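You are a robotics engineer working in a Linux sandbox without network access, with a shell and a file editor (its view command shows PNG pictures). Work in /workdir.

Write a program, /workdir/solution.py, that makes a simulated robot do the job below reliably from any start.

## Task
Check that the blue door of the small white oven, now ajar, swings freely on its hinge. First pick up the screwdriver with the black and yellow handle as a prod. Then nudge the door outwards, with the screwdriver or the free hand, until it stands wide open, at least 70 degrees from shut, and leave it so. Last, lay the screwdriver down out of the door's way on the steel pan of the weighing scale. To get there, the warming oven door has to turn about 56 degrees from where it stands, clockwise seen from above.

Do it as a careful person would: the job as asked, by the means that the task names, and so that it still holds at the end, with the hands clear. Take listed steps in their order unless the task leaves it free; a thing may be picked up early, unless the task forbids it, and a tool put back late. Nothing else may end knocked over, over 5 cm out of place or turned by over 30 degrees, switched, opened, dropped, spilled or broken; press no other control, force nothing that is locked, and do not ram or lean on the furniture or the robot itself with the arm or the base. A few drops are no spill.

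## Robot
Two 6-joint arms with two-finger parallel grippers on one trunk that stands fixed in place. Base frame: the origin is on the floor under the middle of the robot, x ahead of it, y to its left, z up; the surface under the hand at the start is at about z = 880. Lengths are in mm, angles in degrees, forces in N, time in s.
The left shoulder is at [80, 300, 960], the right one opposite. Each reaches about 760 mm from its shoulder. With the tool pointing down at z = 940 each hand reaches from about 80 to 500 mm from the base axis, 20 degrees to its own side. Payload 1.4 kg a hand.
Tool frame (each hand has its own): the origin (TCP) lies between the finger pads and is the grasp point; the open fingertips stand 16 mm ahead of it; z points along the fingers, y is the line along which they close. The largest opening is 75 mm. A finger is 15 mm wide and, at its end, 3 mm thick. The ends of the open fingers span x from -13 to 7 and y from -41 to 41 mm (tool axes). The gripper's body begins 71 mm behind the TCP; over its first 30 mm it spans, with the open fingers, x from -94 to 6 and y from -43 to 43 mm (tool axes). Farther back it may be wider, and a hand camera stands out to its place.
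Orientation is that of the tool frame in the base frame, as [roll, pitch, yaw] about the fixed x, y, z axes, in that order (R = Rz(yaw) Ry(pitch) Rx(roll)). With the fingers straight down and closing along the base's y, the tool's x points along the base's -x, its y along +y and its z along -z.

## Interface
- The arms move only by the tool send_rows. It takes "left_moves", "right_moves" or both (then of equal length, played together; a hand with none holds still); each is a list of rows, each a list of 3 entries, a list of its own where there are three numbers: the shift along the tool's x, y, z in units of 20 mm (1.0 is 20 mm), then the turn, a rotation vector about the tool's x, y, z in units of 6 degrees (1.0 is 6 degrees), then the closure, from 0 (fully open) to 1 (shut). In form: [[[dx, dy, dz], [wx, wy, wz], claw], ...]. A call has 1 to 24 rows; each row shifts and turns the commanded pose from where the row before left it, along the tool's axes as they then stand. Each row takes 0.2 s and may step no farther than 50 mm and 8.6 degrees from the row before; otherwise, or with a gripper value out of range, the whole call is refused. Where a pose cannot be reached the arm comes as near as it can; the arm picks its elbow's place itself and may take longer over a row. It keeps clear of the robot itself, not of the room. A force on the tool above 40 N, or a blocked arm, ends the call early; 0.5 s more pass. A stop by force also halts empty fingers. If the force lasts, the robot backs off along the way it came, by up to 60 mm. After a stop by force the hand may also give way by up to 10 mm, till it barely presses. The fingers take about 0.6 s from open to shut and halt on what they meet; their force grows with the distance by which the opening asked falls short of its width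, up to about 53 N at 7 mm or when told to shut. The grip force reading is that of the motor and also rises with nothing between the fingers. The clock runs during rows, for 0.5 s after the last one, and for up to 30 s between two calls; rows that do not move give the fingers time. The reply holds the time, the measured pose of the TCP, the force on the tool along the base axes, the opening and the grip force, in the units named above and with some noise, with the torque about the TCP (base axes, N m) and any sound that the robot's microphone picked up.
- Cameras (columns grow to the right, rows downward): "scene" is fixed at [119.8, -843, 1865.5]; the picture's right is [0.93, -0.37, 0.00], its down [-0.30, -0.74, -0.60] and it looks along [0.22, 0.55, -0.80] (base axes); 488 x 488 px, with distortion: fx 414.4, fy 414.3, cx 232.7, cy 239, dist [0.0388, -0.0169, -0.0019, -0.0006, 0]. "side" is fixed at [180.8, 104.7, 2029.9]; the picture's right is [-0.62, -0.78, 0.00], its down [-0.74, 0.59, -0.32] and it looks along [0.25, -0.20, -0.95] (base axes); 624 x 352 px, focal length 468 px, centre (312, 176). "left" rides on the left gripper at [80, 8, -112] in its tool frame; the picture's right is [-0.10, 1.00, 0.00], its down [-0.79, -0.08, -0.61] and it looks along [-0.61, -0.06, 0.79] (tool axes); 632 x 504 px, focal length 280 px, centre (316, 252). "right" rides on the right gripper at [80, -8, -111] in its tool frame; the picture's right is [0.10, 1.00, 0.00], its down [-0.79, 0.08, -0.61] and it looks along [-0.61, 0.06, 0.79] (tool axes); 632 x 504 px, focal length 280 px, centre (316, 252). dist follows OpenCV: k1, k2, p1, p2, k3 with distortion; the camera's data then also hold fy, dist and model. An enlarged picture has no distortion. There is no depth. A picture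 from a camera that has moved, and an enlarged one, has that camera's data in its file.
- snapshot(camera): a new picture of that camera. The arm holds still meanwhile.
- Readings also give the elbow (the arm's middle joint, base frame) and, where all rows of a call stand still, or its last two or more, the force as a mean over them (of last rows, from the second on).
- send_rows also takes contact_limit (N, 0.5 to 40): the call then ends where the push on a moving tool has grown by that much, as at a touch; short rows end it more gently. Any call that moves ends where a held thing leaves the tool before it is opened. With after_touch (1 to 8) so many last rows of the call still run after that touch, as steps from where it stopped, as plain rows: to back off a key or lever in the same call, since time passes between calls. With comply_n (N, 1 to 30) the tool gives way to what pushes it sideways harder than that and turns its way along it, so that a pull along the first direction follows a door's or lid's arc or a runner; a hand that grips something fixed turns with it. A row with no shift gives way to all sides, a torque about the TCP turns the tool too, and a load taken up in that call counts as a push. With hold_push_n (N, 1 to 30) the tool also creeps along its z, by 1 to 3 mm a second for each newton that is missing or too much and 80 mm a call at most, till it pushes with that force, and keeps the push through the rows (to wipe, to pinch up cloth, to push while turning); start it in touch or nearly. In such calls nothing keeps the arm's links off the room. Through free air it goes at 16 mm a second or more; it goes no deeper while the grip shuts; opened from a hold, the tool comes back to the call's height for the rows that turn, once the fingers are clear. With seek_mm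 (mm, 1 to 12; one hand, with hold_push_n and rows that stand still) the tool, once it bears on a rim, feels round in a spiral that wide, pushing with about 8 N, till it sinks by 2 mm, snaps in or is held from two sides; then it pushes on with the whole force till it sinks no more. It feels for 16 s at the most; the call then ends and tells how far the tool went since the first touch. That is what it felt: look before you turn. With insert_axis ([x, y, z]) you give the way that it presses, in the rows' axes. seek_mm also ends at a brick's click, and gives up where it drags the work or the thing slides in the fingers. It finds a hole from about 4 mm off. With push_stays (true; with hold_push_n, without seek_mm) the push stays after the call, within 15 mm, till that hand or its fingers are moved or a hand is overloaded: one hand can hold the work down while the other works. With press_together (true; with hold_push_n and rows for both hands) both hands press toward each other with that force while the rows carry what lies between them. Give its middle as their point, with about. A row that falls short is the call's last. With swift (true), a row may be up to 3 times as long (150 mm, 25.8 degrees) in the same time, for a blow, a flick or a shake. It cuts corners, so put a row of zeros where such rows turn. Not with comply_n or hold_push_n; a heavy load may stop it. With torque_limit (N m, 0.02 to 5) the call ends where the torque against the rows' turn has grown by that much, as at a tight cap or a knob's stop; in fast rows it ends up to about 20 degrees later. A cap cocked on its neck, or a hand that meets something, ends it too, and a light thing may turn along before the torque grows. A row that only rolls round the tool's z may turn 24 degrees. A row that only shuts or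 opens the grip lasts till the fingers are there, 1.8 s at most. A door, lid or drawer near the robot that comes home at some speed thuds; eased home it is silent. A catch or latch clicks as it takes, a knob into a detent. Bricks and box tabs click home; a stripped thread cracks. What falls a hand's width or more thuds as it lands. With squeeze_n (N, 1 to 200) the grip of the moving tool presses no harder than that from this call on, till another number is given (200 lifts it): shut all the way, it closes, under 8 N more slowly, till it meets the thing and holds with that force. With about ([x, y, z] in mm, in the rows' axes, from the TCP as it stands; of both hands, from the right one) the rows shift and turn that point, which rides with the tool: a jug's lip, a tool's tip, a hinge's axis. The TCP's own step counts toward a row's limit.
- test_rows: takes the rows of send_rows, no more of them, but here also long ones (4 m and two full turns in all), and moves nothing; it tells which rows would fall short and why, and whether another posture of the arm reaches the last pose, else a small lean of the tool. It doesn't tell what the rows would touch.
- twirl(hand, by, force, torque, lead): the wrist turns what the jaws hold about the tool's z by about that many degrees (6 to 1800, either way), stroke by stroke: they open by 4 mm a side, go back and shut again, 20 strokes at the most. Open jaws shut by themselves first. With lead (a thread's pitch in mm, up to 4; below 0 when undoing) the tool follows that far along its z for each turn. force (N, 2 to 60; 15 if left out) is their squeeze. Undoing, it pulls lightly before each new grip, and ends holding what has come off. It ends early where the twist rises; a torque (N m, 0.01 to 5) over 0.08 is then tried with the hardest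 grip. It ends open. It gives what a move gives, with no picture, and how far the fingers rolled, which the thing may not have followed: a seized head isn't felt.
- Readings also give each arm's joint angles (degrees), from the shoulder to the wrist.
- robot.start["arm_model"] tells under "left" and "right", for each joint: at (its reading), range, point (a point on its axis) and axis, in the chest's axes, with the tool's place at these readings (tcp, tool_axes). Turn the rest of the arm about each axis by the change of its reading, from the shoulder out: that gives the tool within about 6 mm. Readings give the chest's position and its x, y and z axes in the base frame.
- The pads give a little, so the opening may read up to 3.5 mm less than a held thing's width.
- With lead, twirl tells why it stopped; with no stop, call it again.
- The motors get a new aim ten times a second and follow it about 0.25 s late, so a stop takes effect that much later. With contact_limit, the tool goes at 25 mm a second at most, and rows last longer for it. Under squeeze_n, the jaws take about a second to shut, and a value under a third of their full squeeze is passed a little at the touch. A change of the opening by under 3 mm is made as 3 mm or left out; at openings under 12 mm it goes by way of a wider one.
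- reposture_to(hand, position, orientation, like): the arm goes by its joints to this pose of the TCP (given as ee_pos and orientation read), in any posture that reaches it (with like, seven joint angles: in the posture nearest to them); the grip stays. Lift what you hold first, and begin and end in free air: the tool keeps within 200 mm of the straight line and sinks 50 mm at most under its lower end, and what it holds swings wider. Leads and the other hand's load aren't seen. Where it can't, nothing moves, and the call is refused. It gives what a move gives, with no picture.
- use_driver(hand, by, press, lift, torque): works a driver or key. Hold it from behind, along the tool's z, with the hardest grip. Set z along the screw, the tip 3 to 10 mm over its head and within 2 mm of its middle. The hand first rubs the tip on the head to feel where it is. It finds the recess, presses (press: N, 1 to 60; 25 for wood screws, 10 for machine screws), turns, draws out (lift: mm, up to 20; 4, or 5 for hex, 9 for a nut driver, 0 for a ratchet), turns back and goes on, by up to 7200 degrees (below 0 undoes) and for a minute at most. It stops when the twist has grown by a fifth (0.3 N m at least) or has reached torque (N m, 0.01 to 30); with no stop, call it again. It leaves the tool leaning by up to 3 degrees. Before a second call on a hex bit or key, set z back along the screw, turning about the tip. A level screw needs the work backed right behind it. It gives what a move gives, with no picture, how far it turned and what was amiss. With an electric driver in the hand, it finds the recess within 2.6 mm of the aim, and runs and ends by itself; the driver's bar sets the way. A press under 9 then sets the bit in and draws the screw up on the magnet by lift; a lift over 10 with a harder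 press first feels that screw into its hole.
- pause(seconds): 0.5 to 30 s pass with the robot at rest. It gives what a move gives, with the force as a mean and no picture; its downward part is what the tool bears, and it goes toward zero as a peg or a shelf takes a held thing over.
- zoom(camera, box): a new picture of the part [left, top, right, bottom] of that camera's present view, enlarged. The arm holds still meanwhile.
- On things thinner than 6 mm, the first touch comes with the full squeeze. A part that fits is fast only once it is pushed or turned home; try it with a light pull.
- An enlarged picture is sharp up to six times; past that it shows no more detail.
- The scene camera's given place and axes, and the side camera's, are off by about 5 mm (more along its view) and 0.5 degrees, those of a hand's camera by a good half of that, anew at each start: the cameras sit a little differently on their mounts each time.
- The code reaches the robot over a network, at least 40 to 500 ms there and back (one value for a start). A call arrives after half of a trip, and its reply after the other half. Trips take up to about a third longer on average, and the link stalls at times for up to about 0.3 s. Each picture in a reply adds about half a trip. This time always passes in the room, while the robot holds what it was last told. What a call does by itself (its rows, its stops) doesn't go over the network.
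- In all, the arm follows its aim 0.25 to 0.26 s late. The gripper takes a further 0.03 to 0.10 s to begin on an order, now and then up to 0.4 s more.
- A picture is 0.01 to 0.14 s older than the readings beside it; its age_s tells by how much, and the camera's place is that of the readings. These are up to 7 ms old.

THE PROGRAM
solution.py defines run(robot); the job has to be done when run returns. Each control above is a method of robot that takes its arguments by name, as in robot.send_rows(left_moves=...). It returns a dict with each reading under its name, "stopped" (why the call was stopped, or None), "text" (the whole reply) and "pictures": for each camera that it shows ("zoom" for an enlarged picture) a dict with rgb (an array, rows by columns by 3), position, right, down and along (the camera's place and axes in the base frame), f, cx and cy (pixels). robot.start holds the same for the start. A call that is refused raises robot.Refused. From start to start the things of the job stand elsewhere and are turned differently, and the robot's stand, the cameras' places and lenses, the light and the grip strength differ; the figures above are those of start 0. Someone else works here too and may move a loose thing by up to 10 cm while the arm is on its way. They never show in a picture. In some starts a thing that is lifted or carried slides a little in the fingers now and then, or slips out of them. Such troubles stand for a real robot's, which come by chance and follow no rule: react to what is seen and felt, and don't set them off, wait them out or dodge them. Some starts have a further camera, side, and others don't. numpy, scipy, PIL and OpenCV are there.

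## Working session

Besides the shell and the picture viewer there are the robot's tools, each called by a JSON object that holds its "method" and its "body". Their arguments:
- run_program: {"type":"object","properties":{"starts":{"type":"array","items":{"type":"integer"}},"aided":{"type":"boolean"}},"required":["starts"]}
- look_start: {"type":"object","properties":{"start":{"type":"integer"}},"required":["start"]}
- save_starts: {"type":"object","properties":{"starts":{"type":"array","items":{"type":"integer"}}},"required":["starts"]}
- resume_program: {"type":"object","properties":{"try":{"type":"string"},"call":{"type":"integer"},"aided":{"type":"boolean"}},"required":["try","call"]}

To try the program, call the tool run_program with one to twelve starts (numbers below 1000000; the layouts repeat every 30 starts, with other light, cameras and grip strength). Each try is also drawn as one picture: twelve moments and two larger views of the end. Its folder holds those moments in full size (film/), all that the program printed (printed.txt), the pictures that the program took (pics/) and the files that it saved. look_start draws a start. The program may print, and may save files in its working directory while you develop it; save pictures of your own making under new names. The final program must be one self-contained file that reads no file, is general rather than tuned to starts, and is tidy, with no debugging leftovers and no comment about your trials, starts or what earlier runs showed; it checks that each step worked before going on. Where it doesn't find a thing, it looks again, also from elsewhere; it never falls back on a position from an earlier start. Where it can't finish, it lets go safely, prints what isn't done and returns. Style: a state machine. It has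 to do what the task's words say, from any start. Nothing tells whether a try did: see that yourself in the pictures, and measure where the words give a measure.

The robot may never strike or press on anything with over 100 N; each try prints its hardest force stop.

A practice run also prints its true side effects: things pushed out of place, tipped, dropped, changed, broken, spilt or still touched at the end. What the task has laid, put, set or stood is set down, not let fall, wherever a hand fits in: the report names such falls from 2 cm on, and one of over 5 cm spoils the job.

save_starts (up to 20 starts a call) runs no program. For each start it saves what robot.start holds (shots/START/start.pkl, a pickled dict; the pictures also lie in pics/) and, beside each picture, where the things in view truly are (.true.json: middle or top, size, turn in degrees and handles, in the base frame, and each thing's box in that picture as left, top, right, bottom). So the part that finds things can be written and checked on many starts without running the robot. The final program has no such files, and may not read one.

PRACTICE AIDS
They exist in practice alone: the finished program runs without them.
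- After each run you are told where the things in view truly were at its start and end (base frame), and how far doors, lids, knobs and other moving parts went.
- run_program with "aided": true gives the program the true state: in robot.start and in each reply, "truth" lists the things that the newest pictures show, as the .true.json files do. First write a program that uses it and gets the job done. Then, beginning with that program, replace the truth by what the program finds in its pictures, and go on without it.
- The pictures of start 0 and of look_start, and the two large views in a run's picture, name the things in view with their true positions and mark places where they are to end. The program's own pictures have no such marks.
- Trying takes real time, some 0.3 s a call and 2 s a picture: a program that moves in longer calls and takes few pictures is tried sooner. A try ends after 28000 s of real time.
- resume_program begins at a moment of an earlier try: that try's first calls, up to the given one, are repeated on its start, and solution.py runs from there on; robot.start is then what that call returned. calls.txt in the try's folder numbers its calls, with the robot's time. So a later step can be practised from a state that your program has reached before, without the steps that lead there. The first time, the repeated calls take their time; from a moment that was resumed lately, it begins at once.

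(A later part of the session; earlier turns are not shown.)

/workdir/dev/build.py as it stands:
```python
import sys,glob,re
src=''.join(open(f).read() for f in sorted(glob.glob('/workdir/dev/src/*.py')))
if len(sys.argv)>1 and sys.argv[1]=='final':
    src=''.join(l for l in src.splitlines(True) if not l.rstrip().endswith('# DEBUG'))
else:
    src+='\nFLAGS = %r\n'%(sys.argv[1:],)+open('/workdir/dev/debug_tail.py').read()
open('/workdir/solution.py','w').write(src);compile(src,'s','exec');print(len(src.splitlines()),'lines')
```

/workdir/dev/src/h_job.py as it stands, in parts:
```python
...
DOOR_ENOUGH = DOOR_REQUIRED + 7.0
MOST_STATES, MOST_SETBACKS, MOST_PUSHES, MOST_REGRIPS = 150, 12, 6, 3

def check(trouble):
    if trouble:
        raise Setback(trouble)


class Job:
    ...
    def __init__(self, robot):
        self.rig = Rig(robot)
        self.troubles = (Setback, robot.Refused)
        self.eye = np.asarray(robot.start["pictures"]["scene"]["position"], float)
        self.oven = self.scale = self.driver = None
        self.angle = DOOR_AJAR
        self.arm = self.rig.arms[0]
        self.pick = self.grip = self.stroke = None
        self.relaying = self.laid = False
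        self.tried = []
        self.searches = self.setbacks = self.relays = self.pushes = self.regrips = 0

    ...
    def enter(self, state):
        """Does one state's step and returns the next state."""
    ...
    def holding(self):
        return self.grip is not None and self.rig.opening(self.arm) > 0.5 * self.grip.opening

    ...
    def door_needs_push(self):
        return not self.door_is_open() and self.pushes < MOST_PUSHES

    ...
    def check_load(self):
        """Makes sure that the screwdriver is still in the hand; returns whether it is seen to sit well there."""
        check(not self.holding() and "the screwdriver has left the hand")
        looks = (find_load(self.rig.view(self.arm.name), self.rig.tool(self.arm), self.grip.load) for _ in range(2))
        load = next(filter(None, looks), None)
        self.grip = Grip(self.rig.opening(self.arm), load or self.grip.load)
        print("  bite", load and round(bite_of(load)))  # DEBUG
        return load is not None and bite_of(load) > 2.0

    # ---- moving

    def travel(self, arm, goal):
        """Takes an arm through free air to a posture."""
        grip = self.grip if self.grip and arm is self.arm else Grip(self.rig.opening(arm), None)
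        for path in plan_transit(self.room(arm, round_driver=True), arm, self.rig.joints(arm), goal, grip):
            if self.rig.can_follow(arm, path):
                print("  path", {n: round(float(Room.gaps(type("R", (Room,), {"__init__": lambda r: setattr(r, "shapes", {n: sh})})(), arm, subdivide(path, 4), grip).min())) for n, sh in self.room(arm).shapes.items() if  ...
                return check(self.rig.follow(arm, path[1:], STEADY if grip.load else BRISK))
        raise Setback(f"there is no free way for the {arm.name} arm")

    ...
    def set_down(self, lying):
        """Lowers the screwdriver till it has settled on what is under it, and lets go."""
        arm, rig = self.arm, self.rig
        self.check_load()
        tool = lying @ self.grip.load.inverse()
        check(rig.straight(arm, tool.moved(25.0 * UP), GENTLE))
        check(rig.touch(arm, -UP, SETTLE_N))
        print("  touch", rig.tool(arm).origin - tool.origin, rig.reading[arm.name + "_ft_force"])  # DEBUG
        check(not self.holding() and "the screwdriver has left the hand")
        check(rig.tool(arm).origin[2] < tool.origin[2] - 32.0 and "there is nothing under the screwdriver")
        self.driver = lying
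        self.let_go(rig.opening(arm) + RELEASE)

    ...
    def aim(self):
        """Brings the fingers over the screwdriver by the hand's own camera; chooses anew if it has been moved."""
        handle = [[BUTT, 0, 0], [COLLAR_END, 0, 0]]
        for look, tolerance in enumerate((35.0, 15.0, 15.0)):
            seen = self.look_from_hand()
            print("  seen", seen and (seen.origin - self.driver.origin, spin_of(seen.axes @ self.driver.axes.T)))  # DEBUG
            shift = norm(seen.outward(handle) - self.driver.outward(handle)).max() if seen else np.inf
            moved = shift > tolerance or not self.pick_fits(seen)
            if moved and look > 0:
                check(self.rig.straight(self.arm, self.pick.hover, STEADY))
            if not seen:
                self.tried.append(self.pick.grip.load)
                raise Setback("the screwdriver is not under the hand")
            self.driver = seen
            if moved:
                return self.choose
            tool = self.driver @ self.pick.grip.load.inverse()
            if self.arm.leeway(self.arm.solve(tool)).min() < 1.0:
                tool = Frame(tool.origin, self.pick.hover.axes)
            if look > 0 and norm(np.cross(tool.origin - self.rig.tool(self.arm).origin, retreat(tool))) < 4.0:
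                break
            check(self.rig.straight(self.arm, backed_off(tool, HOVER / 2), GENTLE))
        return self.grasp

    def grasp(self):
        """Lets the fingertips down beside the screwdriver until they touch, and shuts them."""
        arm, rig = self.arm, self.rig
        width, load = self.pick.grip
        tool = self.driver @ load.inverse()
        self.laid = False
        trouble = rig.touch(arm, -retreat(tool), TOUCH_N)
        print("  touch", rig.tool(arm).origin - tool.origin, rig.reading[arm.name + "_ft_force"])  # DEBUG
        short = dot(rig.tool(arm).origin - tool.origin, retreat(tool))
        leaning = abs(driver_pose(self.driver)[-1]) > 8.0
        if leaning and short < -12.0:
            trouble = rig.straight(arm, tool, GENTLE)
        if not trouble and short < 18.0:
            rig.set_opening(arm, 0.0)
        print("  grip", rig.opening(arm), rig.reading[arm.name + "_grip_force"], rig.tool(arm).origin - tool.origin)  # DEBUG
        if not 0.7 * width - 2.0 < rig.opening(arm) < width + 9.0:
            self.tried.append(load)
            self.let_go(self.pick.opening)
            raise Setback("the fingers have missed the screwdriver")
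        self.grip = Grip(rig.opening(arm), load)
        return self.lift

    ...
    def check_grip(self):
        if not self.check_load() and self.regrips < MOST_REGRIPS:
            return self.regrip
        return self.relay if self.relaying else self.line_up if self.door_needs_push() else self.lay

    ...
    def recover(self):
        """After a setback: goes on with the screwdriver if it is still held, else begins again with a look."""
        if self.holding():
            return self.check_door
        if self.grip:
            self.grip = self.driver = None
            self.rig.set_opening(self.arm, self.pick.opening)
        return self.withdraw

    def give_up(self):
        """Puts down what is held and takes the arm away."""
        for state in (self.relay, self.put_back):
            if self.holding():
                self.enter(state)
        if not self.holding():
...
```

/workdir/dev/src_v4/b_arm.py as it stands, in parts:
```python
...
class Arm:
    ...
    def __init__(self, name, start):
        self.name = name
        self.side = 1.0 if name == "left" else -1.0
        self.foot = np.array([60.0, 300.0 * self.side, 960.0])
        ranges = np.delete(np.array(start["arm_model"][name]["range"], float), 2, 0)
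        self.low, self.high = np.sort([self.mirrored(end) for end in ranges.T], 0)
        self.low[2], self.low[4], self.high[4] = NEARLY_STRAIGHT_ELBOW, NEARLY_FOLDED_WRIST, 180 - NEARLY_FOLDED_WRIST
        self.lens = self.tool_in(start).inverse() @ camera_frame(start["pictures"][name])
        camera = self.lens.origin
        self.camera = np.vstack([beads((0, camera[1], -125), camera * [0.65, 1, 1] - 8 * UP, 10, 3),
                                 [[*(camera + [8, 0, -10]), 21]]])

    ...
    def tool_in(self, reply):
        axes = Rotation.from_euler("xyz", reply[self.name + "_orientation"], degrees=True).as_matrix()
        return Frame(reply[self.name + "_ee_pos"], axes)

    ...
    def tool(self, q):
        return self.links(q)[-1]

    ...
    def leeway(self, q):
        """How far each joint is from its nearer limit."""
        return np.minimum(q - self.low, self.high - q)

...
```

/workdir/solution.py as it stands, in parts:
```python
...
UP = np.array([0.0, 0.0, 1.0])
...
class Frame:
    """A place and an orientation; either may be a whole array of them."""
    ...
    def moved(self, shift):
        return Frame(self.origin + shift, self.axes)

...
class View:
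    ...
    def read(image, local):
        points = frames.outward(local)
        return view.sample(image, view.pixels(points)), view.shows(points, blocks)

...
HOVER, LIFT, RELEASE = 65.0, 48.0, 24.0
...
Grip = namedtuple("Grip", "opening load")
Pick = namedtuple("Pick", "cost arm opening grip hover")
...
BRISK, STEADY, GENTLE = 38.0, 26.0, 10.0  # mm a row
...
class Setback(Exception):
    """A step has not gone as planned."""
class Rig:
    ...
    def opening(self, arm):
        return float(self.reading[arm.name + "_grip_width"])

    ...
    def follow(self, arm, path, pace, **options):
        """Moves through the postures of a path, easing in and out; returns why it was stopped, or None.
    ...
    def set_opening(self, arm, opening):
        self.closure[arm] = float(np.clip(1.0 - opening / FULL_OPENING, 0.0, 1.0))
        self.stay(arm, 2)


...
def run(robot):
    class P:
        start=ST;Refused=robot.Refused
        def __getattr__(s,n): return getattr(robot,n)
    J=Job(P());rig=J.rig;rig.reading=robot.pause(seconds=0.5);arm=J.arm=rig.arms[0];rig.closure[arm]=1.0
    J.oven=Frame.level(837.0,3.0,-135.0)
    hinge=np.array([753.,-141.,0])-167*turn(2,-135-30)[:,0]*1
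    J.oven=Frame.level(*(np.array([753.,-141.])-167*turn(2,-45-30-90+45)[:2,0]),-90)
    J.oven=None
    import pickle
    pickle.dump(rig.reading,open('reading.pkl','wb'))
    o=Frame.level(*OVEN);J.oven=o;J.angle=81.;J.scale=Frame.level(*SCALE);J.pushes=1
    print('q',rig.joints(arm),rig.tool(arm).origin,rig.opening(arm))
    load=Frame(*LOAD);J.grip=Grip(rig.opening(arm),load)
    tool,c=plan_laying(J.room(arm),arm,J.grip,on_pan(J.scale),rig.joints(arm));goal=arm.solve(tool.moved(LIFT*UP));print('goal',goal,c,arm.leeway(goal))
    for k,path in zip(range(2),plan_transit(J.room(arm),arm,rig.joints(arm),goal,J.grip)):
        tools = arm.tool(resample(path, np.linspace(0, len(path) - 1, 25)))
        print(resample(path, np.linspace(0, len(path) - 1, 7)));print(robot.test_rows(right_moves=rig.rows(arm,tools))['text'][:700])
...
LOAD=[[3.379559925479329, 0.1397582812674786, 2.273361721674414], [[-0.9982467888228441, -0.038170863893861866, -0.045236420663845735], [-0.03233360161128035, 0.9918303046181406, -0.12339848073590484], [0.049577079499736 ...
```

{"method": "resume_program", "body": {"try": "037_start1061", "call": 46}}

```text
start 1061: the program ran to its end; ended at 96 s after 3 calls; force stops 0; side effects: flat screwdriver is still touched; picture: runs/039_start1061/film.png
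truly, at the start (base frame, mm): flat screwdriver middle [513.0, -324.0, 895.0], turned -111.0 degrees; warming oven door middle [753.0, -141.0, 1037.0], turned to 30.0 degrees (shut 0.0, open 100.0); parts scale pan top [360.0, -643.0, 930.0], turned 135.0 degrees; scale power key middle [190.0, -558.0, 914.0], slid to -0.0 (shut 0.0, open 2.0); scale tare key middle [155.0, -593.0, 914.0], slid to -0.0 (shut 0.0, open 2.0); parts scale middle [335.0, -618.0, 905.0], turned 135.0 degrees; skirted relay middle [71.0, -679.0, 903.0], turned 135.0 degrees; skirted relay middle [21.0, -728.0, 903.0], turned 135.0 degrees; relay test key middle [88.0, -795.0, 930.0], slid to -0.0 (shut 0.0, open 2.0); relay tester middle [131.0, -838.0, 911.0], turned 135.0 degrees; skirted relay middle [-28.0, -778.0, 903.0], turned 135.0 degrees; middle checking bench drawer middle [119.0, -826.0, 757.0], slid to 0.0 (shut 0.0, open 465.0); warming oven dial middle [622.0, -361.0, 985.0], turned to 0.0 degrees (shut 0.0, open 135.0)
truly, at the end (base frame, mm): flat screwdriver middle [573.0, -277.0, 941.0], turned 79.0 degrees; warming oven door middle [781.0, 4.0, 1037.0], turned to 81.2 degrees (shut 0.0, open 100.0); parts scale pan top [360.0, -643.0, 930.0], turned 135.0 degrees; warming oven dial middle [622.0, -361.0, 985.0], turned to 0.0 degrees (shut 0.0, open 135.0); left checking bench drawer middle [594.0, -351.0, 757.0], slid to 0.0 (shut 0.0, open 465.0); parts scale middle [335.0, -618.0, 905.0], turned 135.0 degrees
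truly, parts that move: warming oven door turns from 0 (shut) to 100 (open) degrees: 30 at the start, 30 to 81.2 on the way, 81.2 at the end; scale power key slides from 0 (shut) to 2 (open) mm: -0 at the start, -0 to -0 on the way, -0 at the end; scale tare key slides from 0 (shut) to 2 (open) mm: -0 at the start, -0 to -0 on the way, -0 at the end; relay test key slides from 0 (shut) to 2 (open) mm: -0 at the start, -0 to -0 on the way, -0 at the end; middle checking bench drawer slides from 0 (shut) to 465 (open) mm: 0 at the start, 0 to 0 on the way, 0 at the end; warming oven dial turns from 0 (shut) to 135 (open) degrees: 0 at the start, 0 to 0 on the way, 0 at the end; left checking bench drawer slides from 0 (shut) to 465 (open) mm: 0 at the start, 0 to 0 on the way, 0 at the end
q [  0.9  50.3  39.5  80.3  87.  -82.3] [ 564.5 -327.2  949.7] 28.1
goal [-47.1  34.3  56.1  82.1  90.7 -64.2] 0.689753774287883 [100.9  83.7  32.1   5.9  79.3  53.8]
[[  0.9  50.3  39.5  80.3  87.  -82.3]
 [  0.3  43.4  51.6  77.5  85.2 -78.7]
 [ -5.   35.9  61.4  77.   86.5 -76.3]
 [-14.4  31.5  65.7  77.4  87.9 -74.7]
 [-25.6  32.   63.   76.5  90.2 -71.7]
 [-36.7  33.5  60.6  77.3  90.8 -67.5]
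 [-47.1  34.3  56.1  82.1  90.7 -64.2]]
right hand would fall short: row 23, 24 (row 23: joint 4 at its end (1 is at the shoulder); short by 11.0 mm and 2.0 degrees; no clear posture reaches the last pose from here; it does with the tool turned by [-14.0, -4.0, 1.0] degrees about the base axes)
[[  0.9  50.3  39.5  80.3  87.  -82.3]
 [  0.2  43.4  51.6  77.5  85.2 -78.7]
 [ -5.   35.9  61.4  77.   86.4 -76.3]
 [-14.4  31.5  65.6  77.4  87.9 -74.7]
 [-25.6  32.   63.   76.5  90.1 -71.7]
 [-36.7  33.5  60.6  77.3  90.7 -67.5]
 [-47.1  34.3  56.1  82.1  90.7 -64.2]]
right hand would fall short: row 23, 24 (row 23: joint 4 at its end (1 is at the shoulder); short by 11.0 mm and 2.0 degrees; no clear posture reaches the last pose from here; it does with the tool turned by [-14.0, -4.0, 1.0] degrees about the base axes)
```

```bash
cd /workdir/dev; cp /workdir/solution.py /tmp/probe.py; python3 - <<'EOF'
def sub(f,a,b):
    s=open(f).read();assert s.count(a)==1,(f,a,s.count(a));open(f,'w').write(s.replace(a,b))
sub('src/b_arm.py','''        self.lens = self.tool_in(start)''','''        self.reserve = 0.0
        self.lens = self.tool_in(start)''')
sub('src/b_arm.py','''        """How far each joint is from its nearer limit."""
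        return np.minimum(q - self.low, self.high - q)''','''        """How far each joint is from its nearer limit, less what is kept in reserve."""
        return np.minimum(q - self.low, self.high - q) - self.reserve''')
f='src/h_job.py'
sub(f,'= 150, 12, 6, 3','= 200, 15, 6, 2')
sub(f,'self.relays = self.pushes = self.regrips = 0','self.snags = self.relays = self.pushes = self.regrips = 0')
sub(f,'''        """Takes an arm through free air to a posture."""''','''        """Takes an arm through free air to a posture. If it cannot, the next plan keeps farther from its limits."""''')
sub(f,'''                return check(self.rig.follow(arm, path[1:], STEADY if grip.load else BRISK))
''','''                arm.reserve = 0.0
                return check(self.rig.follow(arm, path[1:], STEADY if grip.load else BRISK))
        arm.reserve = (arm.reserve + 4.0) % 16.0
''')
sub(f,'''    # ---- moving
''','''    def needs_regrip(self):
        """Checks the load; to serve as a prod it has to sit well."""
        return not self.check_load() and self.door_needs_push() and self.regrips < MOST_REGRIPS

    # ---- moving
''')
s=open(f).read();assert s.count('if not self.check_load() and self.regrips < MOST_REGRIPS:')==2
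open(f,'w').write(s.replace('if not self.check_load() and self.regrips < MOST_REGRIPS:','if self.needs_regrip():'))
sub(f,'''            if not seen:
                self.tried.append(self.pick.grip.load)
                raise Setback("the screwdriver is not under the hand")
''','''            check(not seen and "the screwdriver is not under the hand")
''')
sub(f,'''            self.tried.append(load)
            self.let_go''','''            self.let_go''')
sub(f,'''        self.grip = Grip(rig.opening(arm), load)
        return self.lift''','''        self.grip, self.snags = Grip(rig.opening(arm), load), 0
        return self.lift''')
sub(f,'''        """After a setback: goes on with the screwdriver if it is still held, else begins again with a look."""
        if self.holding():
            return self.check_door
        if self.grip:
            self.grip = self.driver = None
            self.rig.set_opening(self.arm, self.pick.opening)
''','''        """After a setback: goes on with the screwdriver if it is still held, else begins again with a look.

        A grip that keeps leading to setbacks is exchanged for another.
        """
        if self.holding():
            self.snags += 1
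            return self.check_door if self.snags % 3 else self.relay
        if self.grip:
            self.grip = self.driver = None
            self.rig.set_opening(self.arm, self.pick.opening)
        elif self.pick:
            self.tried.append(self.pick.grip.load)
''')
EOF
python3 build.py final; python3 - <<'EOF'
p=open('/tmp/probe.py').read();tail=p[p.index('\nST='):]
i=tail.index("    print('q'");j=tail.index('OVEN=[')
tail=tail[:i]+'''    J.grip=Grip(rig.opening(arm),Frame(*LOAD));J.pick=Pick(0,arm,61.,J.grip,None);J.driver=rig.tool(arm).moved(-LIFT*UP)@J.grip.load
    J.survey0=J.survey;state=J.lay
    for _ in range(40):
        state=J.enter(state)
        if not state: break
'''+tail[j:]
open('/workdir/solution.py','a').write(tail)
EOF
```

```text
1752 lines
```

{"method": "resume_program", "body": {"try": "037_start1061", "call": 46}}

```text
start 1061: the program ran to its end; ended at 127 s after 38 calls; force stops 0; side effects: none; picture: runs/040_start1061/film.png
truly, at the start (base frame, mm): flat screwdriver middle [513.0, -324.0, 895.0], turned -111.0 degrees; warming oven door middle [753.0, -141.0, 1037.0], turned to 30.0 degrees (shut 0.0, open 100.0); parts scale pan top [360.0, -643.0, 930.0], turned 135.0 degrees; scale power key middle [190.0, -558.0, 914.0], slid to -0.0 (shut 0.0, open 2.0); scale tare key middle [155.0, -593.0, 914.0], slid to -0.0 (shut 0.0, open 2.0); parts scale middle [335.0, -618.0, 905.0], turned 135.0 degrees; skirted relay middle [71.0, -679.0, 903.0], turned 135.0 degrees; skirted relay middle [21.0, -728.0, 903.0], turned 135.0 degrees; relay test key middle [88.0, -795.0, 930.0], slid to -0.0 (shut 0.0, open 2.0); relay tester middle [131.0, -838.0, 911.0], turned 135.0 degrees; skirted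 relay middle [-28.0, -778.0, 903.0], turned 135.0 degrees; middle checking bench drawer middle [119.0, -826.0, 757.0], slid to 0.0 (shut 0.0, open 465.0); warming oven dial middle [622.0, -361.0, 985.0], turned to 0.0 degrees (shut 0.0, open 135.0)
truly, at the end (base frame, mm): flat screwdriver middle [351.0, -601.0, 942.0], turned 12.0 degrees; warming oven door middle [781.0, 4.0, 1037.0], turned to 81.2 degrees (shut 0.0, open 100.0); parts scale pan top [360.0, -643.0, 930.0], turned 135.0 degrees
truly, parts that move: warming oven door turns from 0 (shut) to 100 (open) degrees: 30 at the start, 30 to 81.2 on the way, 81.2 at the end; scale power key slides from 0 (shut) to 2 (open) mm: -0 at the start, -0 to -0 on the way, -0 at the end; scale tare key slides from 0 (shut) to 2 (open) mm: -0 at the start, -0 to -0 on the way, -0 at the end; relay test key slides from 0 (shut) to 2 (open) mm: -0 at the start, -0 to -0 on the way, -0 at the end; middle checking bench drawer slides from 0 (shut) to 465 (open) mm: 0 at the start, 0 to 0 on the way, 0 at the end; warming oven dial turns from 0 (shut) to 135 (open) degrees: 0 at the start, 0 to 0 on the way, 0 at the end; left checking bench drawer slides from 0 (shut) to 465 (open) mm: 0 at the start, 0 to 0 on the way, 0 at the end
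State: lay
Setback: there is no free way for the right arm
State: recover
State: check_door
State: check_grip
State: lay
State: withdraw
State: survey
State: assess
State: report
Done: the door stands 81 degrees from shut
Done: the screwdriver lies on the pan
```

```bash
cd /workdir/dev; ls; python3 build.py final; wc ../solution.py; grep -n "DEBUG\|LOG" ../solution.py | head; awk 'length>120' ../solution.py | head; python3 -c "import ast;ast.parse(open('/workdir/solution.py').read())"
```

```text
_all.py
build.py
calib.py
colours.py
common.py
cover.txt
debug_tail.py
dims.json
exp_base.py
hp.py
hv.py
kin0.py
lib.py
loadfits.pkl
meas.py
meas2.py
o.txt
ortho.py
rl.py
show.py
solution_final_v1.py
solution_final_v2.py
solution_final_v3.py
solution_v1_debug.py
src
src_v1
src_v2
src_v3
src_v4
stats.py
summ.py
t1.py
t2.py
t3.py
t_1031.py
t_1032.py
t_1040.py
t_1046.py
t_1046b.py
t_25.py
t_cast.py
t_cover.py
t_crop.py
t_door.py
t_draw.py
t_kin.py
t_lay.py
t_load1.py
t_load2.py
t_load3.py
t_loads.py
t_miss.py
t_opts.py
t_plan.py
t_plan2.py
t_prod.py
t_prodfail.py
t_prodrobust.py
t_prodwhy.py
t_room.py
t_room2.py
t_room3.py
t_room4.py
t_sd.py
t_sd2.py
t_slides.py
t_vis.py
t_wood.py
t_wood2.py
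t_wood3.py
1752 lines
 1752 10017 84151 ../solution.py
```

```bash
cd /workdir/dev; cp ../solution.py solution_final_v4.py; sed -n 1,560p ../solution.py
```

```text
"""Opens the oven door with the screwdriver as a prod, then lays the screwdriver on the scale.

Lengths are in mm and angles in degrees, in the robot's base frame. The oven, its door, the scale
and the screwdriver are found by fitting their shapes to the pictures. Every motion is planned
against these shapes, and a state machine (class Job) checks each step before it takes the next.
"""
from collections import namedtuple

import cv2
import numpy as np
from scipy.linalg import block_diag
from scipy.spatial.transform import Rotation

# ------------------------------------------------------------------------------------ geometry

BENCH_Z = 880.0
UP = np.array([0.0, 0.0, 1.0])
RANDOM = np.random.default_rng(0)


def turn(axis, degrees):
    """Rotation matrices about the coordinate axis 0, 1 or 2, for any array of angles."""
    a = np.radians(np.asarray(degrees, float))
    i, j = (axis + 1) % 3, (axis + 2) % 3
    m = np.zeros(a.shape + (3, 3))
    m[..., axis, axis] = 1.0
    m[..., i, i] = m[..., j, j] = np.cos(a)
    m[..., j, i] = np.sin(a)
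    m[..., i, j] = -np.sin(a)
    return m


def spin(rotation_vector):
    return Rotation.from_rotvec(rotation_vector, degrees=True).as_matrix()


def spin_of(matrix):
    return Rotation.from_matrix(matrix).as_rotvec(degrees=True)


def apply(matrix, vector):
    return (matrix @ np.asarray(vector, float)[..., None])[..., 0]


def dot(a, b):
    return np.einsum("...i,...i->...", a, b)


def squares(values):
    return dot(values, values)


def norm(vector):
    return np.sqrt(squares(vector))


def unit(vector):
    return vector / (norm(vector)[..., None] + 1e-12)


def wrap(degrees):
    return (np.asarray(degrees) + 180.0) % 360.0 - 180.0


def bearing(vector):
    return np.degrees(np.arctan2(vector[..., 1], vector[..., 0]))


def excess(value):
    return np.maximum(value, 0.0)


def grid(*axes):
    """All combinations of the given values, one to a row."""
    return np.stack(np.meshgrid(*axes, indexing="ij"), -1).reshape(-1, len(axes)).astype(float)


class Frame:
    """A place and an orientation; either may be a whole array of them."""

    def __init__(self, origin, axes):
        self.origin, self.axes = np.asarray(origin, float), np.asarray(axes, float)

    @staticmethod
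    def level(x, y, yaw, z=0.0):
        return Frame(np.stack(np.broadcast_arrays(x, y, z), -1), turn(2, yaw))

    def __getitem__(self, index):
        return Frame(self.origin[index], self.axes[index])

    def __matmul__(self, other):
        return Frame(self.origin + apply(self.axes, other.origin), self.axes @ other.axes)

    def inverse(self):
        back = np.swapaxes(self.axes, -1, -2)
        return Frame(-apply(back, self.origin), back)

    def moved(self, shift):
        return Frame(self.origin + shift, self.axes)

    def outward(self, points):
        return np.asarray(points, float) @ np.swapaxes(self.axes, -1, -2) + self.origin[..., None, :]

    def inward(self, points):
        return (points - (self.origin if self.origin.ndim == 1 else self.origin[..., None, :])) @ self.axes


BASE = Frame(np.zeros(3), np.eye(3))


def camera_frame(picture):
    return Frame(picture["position"], np.column_stack([picture[axis] for axis in ("right", "down", "along")]))


class Box:
    """A box that spans the ranges x, y and z of a frame."""

    def __init__(self, frame, x, y, z):
        self.frame = frame
        self.low, self.high = np.array([x, y, z], float).T

    def corners(self):
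        return self.frame.outward(grid(*zip(self.low, self.high)))

    def distance(self, points):
        """Signed distance: negative inside."""
        p = self.frame.inward(points)
        x, y, z = (np.maximum(self.low[k] - p[..., k], p[..., k] - self.high[k]) for k in range(3))
        outside = np.sqrt(excess(x) ** 2 + excess(y) ** 2 + excess(z) ** 2)
        return outside + np.minimum(np.maximum(np.maximum(x, y), z), 0.0)

    def hides(self, points, eye):
        """Whether the box stands between the eye and each point."""
        start = self.frame.inward(eye)
        way = self.frame.inward(points) - start + 1e-9
        a, b = (self.low + 1.0 - start) / way, (self.high - 1.0 - start) / way
        enter, leave = np.minimum(a, b).max(-1), np.maximum(a, b).min(-1)
        return (enter < leave) & (enter < 1.0) & (leave > 0.0)


class Rod:
    """A rod with round ends; its ends may be whole arrays of points."""

    def __init__(self, start, end, radius):
        self.start, self.radius = np.asarray(start, float)[..., None, :], radius
        self.way = np.asarray(end, float)[..., None, :] - self.start

    def distance(self, points):
        offset = points - self.start
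        along = np.clip(dot(offset, self.way) / squares(self.way), 0.0, 1.0)
        return norm(offset - along[..., None] * self.way) - self.radius


def beads(start, end, radius, count):
    """A row of spheres, each given as x, y, z and radius."""
    return np.column_stack([np.linspace(start, end, count), np.linspace(*np.broadcast_to(radius, 2), count)])


# ------------------------------------------------------------------------------------- the arms

FULL_OPENING = 75.0
SHOULDER_OUT, UPPER_ARM, FOREARM, WRIST = 20.0, 264.0, np.array([245.0, 0.0, 60.0]), 74.0
TCP_FROM_WRIST = np.array([44.0, 0.0, 166.3])
TOOL_AXES = np.array([[0.0, 0.0, 1.0], [0.0, 1.0, 0.0], [-1.0, 0.0, 0.0]])
NEARLY_STRAIGHT_ELBOW, NEARLY_FOLDED_WRIST = 24.0, 10.0
PLATE = Box(BASE, (-78, 162), (-432, 432), (797, 859))
MAST = beads((-40, 0, 880), (-40, 0, 1540), 38, 12)


def finger_spheres(opening):
    """The fingers, in the tool's frame: first their ends, then their roots."""
    half = opening / 2
    ends = np.vstack([beads((2, half + 2, 12), (-2, half + 4, -2), (4, 7), 2),
                      beads((-9, half + 2, 12), (-14, half + 5, -4), (4, 7), 2), [[-5, half + 8, -16, 10]]])
    roots = np.vstack([beads((-6, half + 13, -33), (-8, half + 19, -50), (12, 15), 2),
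                       beads((-24, half + 9, -22), (-42, half + 13, -40), (11, 13), 2),
                       beads((-12, half + 18, -62), (-80, half + 18, -62), 15, 4)])
    return [np.vstack([part, part * [1, -1, 1, 1]]) for part in (ends, roots)]


def join(parts):
    """All centres and all radii of several groups of spheres."""
    centres, radii = zip(*parts.values())
    return np.concatenate(centres, -2), np.concatenate(radii)


class Arm:
    """Kinematics and a sphere model of one arm. Joint angles count as on the right arm."""

    UPPER = beads((0, 0, 105), (0, 0, UPPER_ARM), 45, 4)
    FORE = np.vstack([[[25, 0, 45, 45]], beads((70, 0, 60), FOREARM, 38, 5)])
    WRIST_MOTORS = np.vstack([beads((40, 0, 0), (WRIST, 0, 0), 40, 2), [[WRIST, 0, 62, 42]]])
    PALM = np.vstack([np.column_stack([grid((-76, -44, -12), (-27, 0, 27), (-84,)), np.full(9, 22.0)]),
                      beads((-44, 0, -110), (-44, 0, -170), 33, 3), beads((-5, -24, -67), (-5, 24, -67), 12, 4),
                      [[-82, 0, -110, 20]]])

    def __init__(self, name, start):
        self.name = name
        self.side = 1.0 if name == "left" else -1.0
        self.foot = np.array([60.0, 300.0 * self.side, 960.0])
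        ranges = np.delete(np.array(start["arm_model"][name]["range"], float), 2, 0)
        self.low, self.high = np.sort([self.mirrored(end) for end in ranges.T], 0)
        self.low[2], self.low[4], self.high[4] = NEARLY_STRAIGHT_ELBOW, NEARLY_FOLDED_WRIST, 180 - NEARLY_FOLDED_WRIST
        self.reserve = 0.0
        self.lens = self.tool_in(start).inverse() @ camera_frame(start["pictures"][name])
        camera = self.lens.origin
        self.camera = np.vstack([beads((0, camera[1], -125), camera * [0.65, 1, 1] - 8 * UP, 10, 3),
                                 [[*(camera + [8, 0, -10]), 21]]])

    def mirrored(self, angles):
        if self.side < 0:
            return np.array(angles, float)
        return np.array([-1, 1, 1, 1, -1, -1]) * angles + np.array([0, 0, 0, 0, 180.0, 0])

    def joints_in(self, reply):
        return self.mirrored(np.delete(np.array(reply[self.name + "_joint angles"], float), 2))

    def tool_in(self, reply):
        axes = Rotation.from_euler("xyz", reply[self.name + "_orientation"], degrees=True).as_matrix()
        return Frame(reply[self.name + "_ee_pos"], axes)

    def links(self, q):
        """Frames of the upper arm, the forearm, the wrist and the tool."""
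        plane = turn(2, q[..., 0])
        upper = Frame(self.foot + SHOULDER_OUT * plane[..., 0], plane @ turn(1, q[..., 1]))
        fore = upper @ Frame(UPPER_ARM * UP, turn(1, q[..., 2] - 90.0))
        wrist = fore @ Frame(FOREARM, turn(1, q[..., 3]))
        hand = turn(2, 90.0 - q[..., 4]) @ turn(0, q[..., 5]) @ TOOL_AXES
        tool = wrist @ Frame(np.array([WRIST, 0.0, 0.0]) + apply(hand, TCP_FROM_WRIST), hand)
        return upper, fore, wrist, tool

    def tool(self, q):
        return self.links(q)[-1]

    def solve(self, tool):
        """Joint angles for tool poses; a pose out of reach gives an elbow beyond its limit."""
        centre = tool.origin - apply(tool.axes, TCP_FROM_WRIST) - self.foot
        q1 = bearing(centre)
        axes = turn(2, -q1) @ tool.axes
        pitch = np.degrees(np.arctan2(-axes[..., 2, 2], axes[..., 0, 2]))
        q5 = 90.0 - np.degrees(np.arcsin(np.clip(axes[..., 1, 2], -1.0, 1.0)))
        rest = turn(2, q5 - 90.0) @ turn(1, -pitch) @ axes @ TOOL_AXES.T
        q6 = np.degrees(np.arctan2(rest[..., 2, 1], rest[..., 1, 1]))
        out = norm(centre[..., :2]) - SHOULDER_OUT - WRIST * np.cos(np.radians(pitch))
        up = centre[..., 2] + WRIST * np.sin(np.radians(pitch))
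        span, fore = np.hypot(out, up), norm(FOREARM)
        bend = np.arccos(np.clip((span ** 2 - UPPER_ARM ** 2 - fore ** 2) / (2 * UPPER_ARM * fore), -1, 1))
        q2 = np.degrees(np.arctan2(out, up) - np.arctan2(fore * np.sin(bend), UPPER_ARM + fore * np.cos(bend)))
        q3 = np.degrees(bend + np.arctan2(FOREARM[2], FOREARM[0]))
        q4 = wrap(pitch - q2 - q3 + 90.0)
        return np.stack([q1, q2, q3, q4, q5, q6], -1)

    def leeway(self, q):
        """How far each joint is from its nearer limit, less what is kept in reserve."""
        return np.minimum(q - self.low, self.high - q) - self.reserve

    def parts(self, links, opening):
        """The spheres that cover the arm, part by part, as centres and radii."""
        upper, fore, wrist, tool = links
        ends, roots = finger_spheres(opening)
        parts = {"upper": (upper, self.UPPER), "fore": (fore, self.FORE), "wrist": (wrist, self.WRIST_MOTORS),
                 "camera": (tool, self.camera), "hand": (tool, np.vstack([self.PALM, roots])), "fingers": (tool, ends)}
        return {name: (frame.outward(spheres[:, :3]), spheres[:, 3]) for name, (frame, spheres) in parts.items()}

    def rods(self, links):
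        """A coarser model: the column, the upper arm, the forearm, the hand and its camera."""
        upper, fore, wrist, tool = links
        bend, palm, lens = np.moveaxis(tool.outward([(-44, 0, -166), (-40, 0, -45), self.camera[-1, :3]]), -2, 0)
        return [Rod(self.foot - 90 * UP, self.foot, 48.0), Rod(upper.origin, fore.origin, 45.0),
                Rod(fore.origin + 50 * fore.axes[..., 2], wrist.origin, 42.0),
                Rod(bend, palm, 75.0), Rod(bend, lens, 25.0)]


# ------------------------------------------------------------------------------------ the things

DOOR_AJAR, DOOR_REQUIRED, DOOR_AIM = 30.0, 70.0, 86.0
DOOR_WIDTH, DOOR_HALF_THICKNESS = 334.0, 9.0
PAN_Z = BENCH_Z + 50.0
BENCH_FRONT = -270.0

# The screwdriver's frame: origin in the middle of the black grip, x towards the blade.
BUTT, CAP_END, NECK, COLLAR_END, BLADE, TIP = -52.0, -32.0, 31.0, 55.0, 145.0, 161.0
PROFILE = np.array([(BUTT, 0.0), (-51.2, 7.0), (-49.8, 11.5), (-47.0, 14.3), (-42.0, 15.8), (-33.0, 16.0),
                    (-14.0, 15.9), (0.0, 15.6), (10.0, 15.0), (20.0, 13.6), (31.0, 11.9), (38.0, 12.4),
                    (45.0, 13.0), (50.0, 12.6), (53.5, 10.0), (COLLAR_END, 5.0)])
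REST_HEIGHT, SHAFT_RADIUS, BALANCE_POINT = 15.5, 3.0, 20.0
# The spheres grow towards the blade, which strays the most when the handle shifts in the fingers.
DRIVER_SPHERES = np.vstack([beads((-35, 0, 0), (42, 0, 0), (17, 14), 5),
                            beads((65, 0, 0), (TIP - 6, 0, 0), (7, 15), 6)])


def handle_radius(x):
    return np.interp(x, *PROFILE.T)


def handle_skin(x, around):
    """Points on the handle at x along it and at this angle from its z axis, with their normals."""
    radial = turn(0, around)[..., 2]
    along = np.array([1.0, 0.0, 0.0])
    slope = (handle_radius(x + 0.5) - handle_radius(x - 0.5))[:, None]
    return x[:, None] * along + handle_radius(x)[:, None] * radial, unit(radial - slope * along)


def driver_width(x):
    return 2.0 * float(handle_radius(x) if x < COLLAR_END else SHAFT_RADIUS)


def driver_frame(x, y, z, yaw, dip=0.0):
    return Frame(np.stack(np.broadcast_arrays(x, y, z), -1), turn(2, yaw) @ turn(1, dip))


def driver_pose(frame):
    """The place, the yaw and the dip that give this frame of the screwdriver."""
    return np.r_[frame.origin, bearing(frame.axes[:, 0]), -np.degrees(np.arcsin(frame.axes[2, 0]))]


def resting(supports, x, y, yaw):
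    """The height and the dip with which the screwdriver rests at these places; it may lean on a support's edge."""
    along, dips = np.arange(BUTT + 10, TIP, 12.0), np.arange(-24.0, 25.0, 3.0)
    points = Frame.level(x, y, yaw).outward(grid(along, [0], [0]))
    floor = np.max([box.high[2] * (box.distance(points + (box.high[2] - 6.0) * UP) < -5.0) for box in supports], 0)
    lowest = floor + np.where(along < COLLAR_END, REST_HEIGHT, SHAFT_RADIUS)
    slopes = np.tan(np.radians(dips))
    balance_heights = (lowest[..., None, :] + np.outer(slopes, along - BALANCE_POINT)).max(-1)
    best = np.argmin(balance_heights, -1)
    return balance_heights.min(-1) + BALANCE_POINT * slopes[best], dips[best]


def door_frame(oven, angle):
    """The door's frame: x from the hinge to the free edge, y towards the inner side."""
    return oven @ Frame(np.zeros(3), turn(2, -np.asarray(angle, float)))


def door_box(frame):
    return Box(frame, (3, DOOR_WIDTH), (-DOOR_HALF_THICKNESS, DOOR_HALF_THICKNESS), (BENCH_Z + 25, BENCH_Z + 295))


def oven_boxes(oven, angle):
    """The oven's frame has its origin under the hinge, x along the shut door and y into the oven."""
    height = (BENCH_Z + 17, BENCH_Z + 300)
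    return {"door": door_box(door_frame(oven, angle)),
            "body": Box(oven, (1, 450), (10, 331), height),
            "panel": Box(oven, (340, 450), (-9, 13), height)}


def oven_fittings(oven, angle):
    return {"handle": Box(door_frame(oven, angle), (290, 318), (-58, 0), (BENCH_Z + 85, BENCH_Z + 225)),
            "dial": Box(oven, (368, 422), (-39, 0), (BENCH_Z + 78, BENCH_Z + 132)),
            "brackets": Box(oven, (440, 474), (22, 320), (BENCH_Z, BENCH_Z + 30))}


def bench_boxes(oven):
    return {"bench": Box(oven, (-20, 2000), (BENCH_FRONT, 430), (0, BENCH_Z)),
            "back wall": Box(oven, (-900, 2000), (430, 900), (0, 3000)),
            "side wall": Box(oven, (-900, -200), (-2000, 900), (0, 3000))}


def scale_boxes(scale):
    """The scale's frame has its origin under the middle of the pan, and y away from the keys."""
    return {"scale": Box(scale, (-148, 148), (-212, 145), (BENCH_Z + 8, BENCH_Z + 34)),
            "pan": Box(scale, (-142, 142), (-139, 139), (BENCH_Z + 36, PAN_Z))}


def scale_keys(scale):
    return Box(scale, (35, 135), (-205, -155), (BENCH_Z, BENCH_Z + 45))


# ------------------------------------------------------------------------------------- pictures

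Edges = namedtuple("Edges", "view locate normals looks")


class View:
    """A picture with its camera. Colours are kept as yellowness, brightness and redness (logarithmic)."""

    def __init__(self, picture, correction=BASE):
        self.frame = correction @ camera_frame(picture)
        self.focal = np.array([picture["f"], picture.get("fy", picture["f"])], float)
        self.centre = np.array([picture["cx"], picture["cy"]], float) - 0.5
        self.lens = np.array(picture.get("dist", np.zeros(5)), float)
        red, green, blue = np.log(np.moveaxis(np.asarray(picture["rgb"], np.float32), -1, 0) + 12.0)
        self.colour = np.dstack([(red + green) / 2 - blue, (red + green + blue) / 3, red - green])
        self.colour = cv2.GaussianBlur(self.colour, (0, 0), 0.7)
        self.size = np.array(self.colour.shape[1::-1])
        self.open = np.ones(self.colour.shape[:2], np.float32)

    def depth(self, points):
        return self.frame.inward(points)[..., 2]

    def pixels(self, points, frame=None):
        p = (frame or self.frame).inward(points)
        x, y = np.moveaxis(np.clip(p[..., :2] / np.maximum(p[..., 2:], 1e-3), -20, 20), -1, 0)
        k1, k2, p1, p2, k3 = self.lens
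        r2 = np.minimum(x * x + y * y, 1.5)
        gain = 1 + r2 * (k1 + r2 * (k2 + r2 * k3))
        bent = [x * gain + 2 * p1 * x * y + p2 * (r2 + 2 * x * x), y * gain + 2 * p2 * x * y + p1 * (r2 + 2 * y * y)]
        return np.stack(bent, -1) * self.focal + self.centre

    def on_level(self, pixels, z):
        """Where the rays through these pixels meet the height z."""
        flat = (np.reshape(pixels, (-1, 1, 2)) - self.centre) / self.focal
        flat = cv2.undistortPoints(flat, np.eye(3), self.lens)[:, 0]
        rays = np.column_stack([flat, np.ones(len(flat))]) @ self.frame.axes.T
        return self.frame.origin + rays * ((z - self.frame.origin[2]) / np.minimum(rays[:, 2], -0.02))[:, None]

    def cover(self, centres, radii):
        """Marks the parts of the picture that these spheres hide."""
        depth = self.depth(centres)
        front = depth > radii + 5.0
        for pixel, size in zip(self.pixels(centres[front]), self.focal[0] * radii[front] / depth[front]):
            cv2.circle(self.open, (int(round(pixel[0])), int(round(pixel[1]))), int(size + 1), 0.0, -1)

    @staticmethod
    def sample(image, pixels):
        """Values of an image at these pixels, zero outside it."""
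        flat = np.reshape(pixels, (-1, 2)).astype(np.float32)
        padded = np.pad(flat, ((0, 512 - len(flat) % 512), (0, 0))).reshape(-1, 512, 2)
        values = cv2.remap(image, padded, None, cv2.INTER_LINEAR, borderMode=cv2.BORDER_CONSTANT)
        return values.reshape((-1,) + image.shape[2:])[:len(flat)].reshape(pixels.shape[:-1] + image.shape[2:])

    def shows(self, points, boxes=()):
        seen = self.sample(self.open, self.pixels(points)) > 0.99
        for box in boxes:
            seen &= ~box.hides(points, self.frame.origin)
        return seen

    def find_edges(self, pixels, normals, looks, reach):
        """Searches along each normal for a colour step (inside minus outside) that has the expected look."""
        steps = np.arange(-reach - 2, reach + 3)
        line = pixels[:, None] + steps[:, None] * normals[:, None]
        value = (self.sample(self.colour, line) * looks[:, None]).sum(-1)
        clear = self.sample(self.open, line) > 0.99
        rise = (value[:, :-2] - value[:, 2:]) * (clear[:, :-2] & clear[:, 2:])
        near = np.exp(-0.5 * (steps[2:-2] / (reach + 0.5)) ** 2)
        best = np.argmax(rise[:, 1:-1] * near, 1) + 1
        left, peak, right = (rise[np.arange(len(best)), best + k] for k in (-1, 0, 1))
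        offset = steps[best + 1] + np.clip(0.5 * (left - right) / np.minimum(left - 2 * peak + right, -1e-6), -1, 1)
        return offset, np.clip((peak - 0.03) / 0.12, 0.0, 1.0)


def fit_edges(outline, guess, mean, spread, reaches):
    """Adjusts parameters until the edges that outline(parameters) predicts lie on those in the pictures.

    The parameters are held near mean as far as spread says. Returns them with the share of the
    predicted edge points that were found, and the number of these points.
    """
    params, mean, spread = (np.array(v, float) for v in (guess, mean, spread))
    share, count = 0.0, 0
    for reach in reaches:
        groups = [edges for edges in outline(params) if len(edges.normals)]
        if not groups:
            return params, 0.0, 0

        def across(p):
            return np.concatenate([(edges.locate(p) * edges.normals).sum(1) for edges in groups])

        found = [e.view.find_edges(e.locate(params), e.normals, e.looks, reach) for e in groups]
        offset, strength = (np.concatenate(part) for part in zip(*found))
        now = across(params)
        slope = np.column_stack([(across(params + 0.01 * step) - now) / 0.01 for step in np.diag(spread)])
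        prior, change = (mean - params) / spread, np.zeros(len(params))
        for width in np.geomspace(reach, max(0.8, reach / 5), 6):
            weight = 0.3 * strength / (1 + ((offset - slope @ change) / width) ** 2) ** 2 / max(1.0, width / 2) ** 2
            change = np.linalg.solve((slope.T * weight) @ slope + np.eye(len(params)),
                                     (slope.T * weight) @ offset + prior)
        params = params + change * spread
        share, count = np.mean((np.abs(offset - slope @ change) < 1.5) & (strength > 0.3)), len(offset)
    return params, share, count


def box_outline(view, box, others, spacing=12.0):
    """Points on the visible outline of a box, in its frame, with their outward normals in the picture."""
    eye = box.frame.inward(view.frame.origin)
    ends = np.array([box.low, box.high])
    faces = np.array([eye < box.low, eye > box.high])
    points, ways = [np.empty((0, 3))], [np.empty((0, 3))]
    for axis, a, b in grid(range(3), range(2), range(2)).astype(int):
        i, j = (axis + 1) % 3, (axis + 2) % 3
        run = np.arange(box.low[axis] + spacing, box.high[axis] - 0.6 * spacing, spacing)
        if faces[a, i] != faces[b, j]:
            edge = np.empty((len(run), 3))
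            edge[:, axis], edge[:, i], edge[:, j] = run, ends[a, i], ends[b, j]
            points.append(edge)
            ways.append(np.tile(np.eye(3)[axis], (len(run), 1)))
    points, ways = np.vstack(points), np.vstack(ways)
    seen = view.shows(box.frame.outward(points), others)
    points, ways = points[seen], ways[seen]
    here = view.pixels(box.frame.outward(points))
    normals = unit(view.pixels(box.frame.outward(points + ways)) - here)[:, ::-1] * [1, -1]
    inward = view.pixels(box.frame.outward(points + unit(ends.mean(0) - points))) - here
    return points, -normals * np.sign((normals * inward).sum(1))[:, None]


def box_edges(view, shapes, params, looks, camera=None):
    """Edges of the boxes shapes(params) that have a look; camera(params) may give the camera's frame."""
    boxes = shapes(params)
    parts = {name: box_outline(view, boxes[name], [b for n, b in boxes.items() if n != name]) for name in looks}

    def locate(p):
        moved = shapes(p)
        points = np.vstack([moved[name].frame.outward(part[0]) for name, part in parts.items()])
        return view.pixels(points, camera(p) if camera else None)

    return Edges(view, locate, np.vstack([part[1] for part in parts.values()]),
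                 np.vstack([np.tile(looks[name], (len(part[0]), 1)) for name, part in parts.items()]))


def nudged(frame, pivot, six):
    """A frame turned about a pivot by the last three of six numbers and shifted by the first three."""
    rotation = spin(six[3:])
    return Frame(pivot + six[:3] + rotation @ (frame.origin - pivot), rotation @ frame.axes)


# ------------------------------------------------------------------------------- finding things

OVEN_LOOKS = {"door": (-1.0, 0.0, -0.5), "body": (-1.0, 1.0, 0.0), "panel": (-1.0, 1.0, 0.0),
              "plate": (-1.0, -0.5, 0.0)}
SCALE_LOOKS = {"scale": (-0.7, -0.5, 0.0), "pan": (-0.5, 0.7, 0.0)}
CAMERA_ERROR = np.array([4.0, 4.0, 5.0, 0.4, 0.4, 0.4])


def ramp(value, low, high):
    return np.clip((value - low) / (high - low), 0.0, 1.0).astype(np.float32)


def wood_colour(view):
    """The bench top's colour, the warmest that fills a good part of the picture; other colours are judged by it."""
    colours = view.colour[::3, ::3][view.open[::3, ::3] > 0.5]
    bright = colours[colours[:, 1] > np.percentile(colours[:, 1], 90) - 0.7]
    pale = bright[bright[:, 0] <= max(0.65, np.median(bright[:, 0]))]
    return np.median(pale[pale[:, 0] > np.percentile(pale[:, 0], 95) - 0.1], 0)


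def blobs(mask, most):
    """Middles of the largest patches in a mask."""
    _, _, stats, middles = cv2.connectedComponentsWithStats(mask.astype(np.uint8))
    order = np.argsort(-stats[1:, cv2.CC_STAT_AREA])[:most] + 1
    return middles[order[stats[order, cv2.CC_STAT_AREA] >= 4]]


def peaks(poses, scores, apart, most):
    """The poses with the best scores that differ from each other by about this much or more."""
    found = []
    while len(found) < most and np.isfinite(scores).any():
        found.append(poses[np.argmax(scores)])
        scores = np.where(squares((poses - found[-1]) / apart) < 1.0, -np.inf, scores)
    return found


def climb(scores, start, steps):
    """Searches for the parameters with the best score, by random mixes of the steps that shrink round by round."""
    best = np.asarray(start, float)
    for size in (1.0, 0.8, 0.6, 0.4, 0.3):
        mixes = RANDOM.normal(size=(300, len(steps))) * (RANDOM.random((300, len(steps))) < 0.6)
        trials = np.vstack([best, best + size * mixes @ steps])
        best = trials[np.argmax(scores(trials))]
    return best


def door_evidence(view):
```

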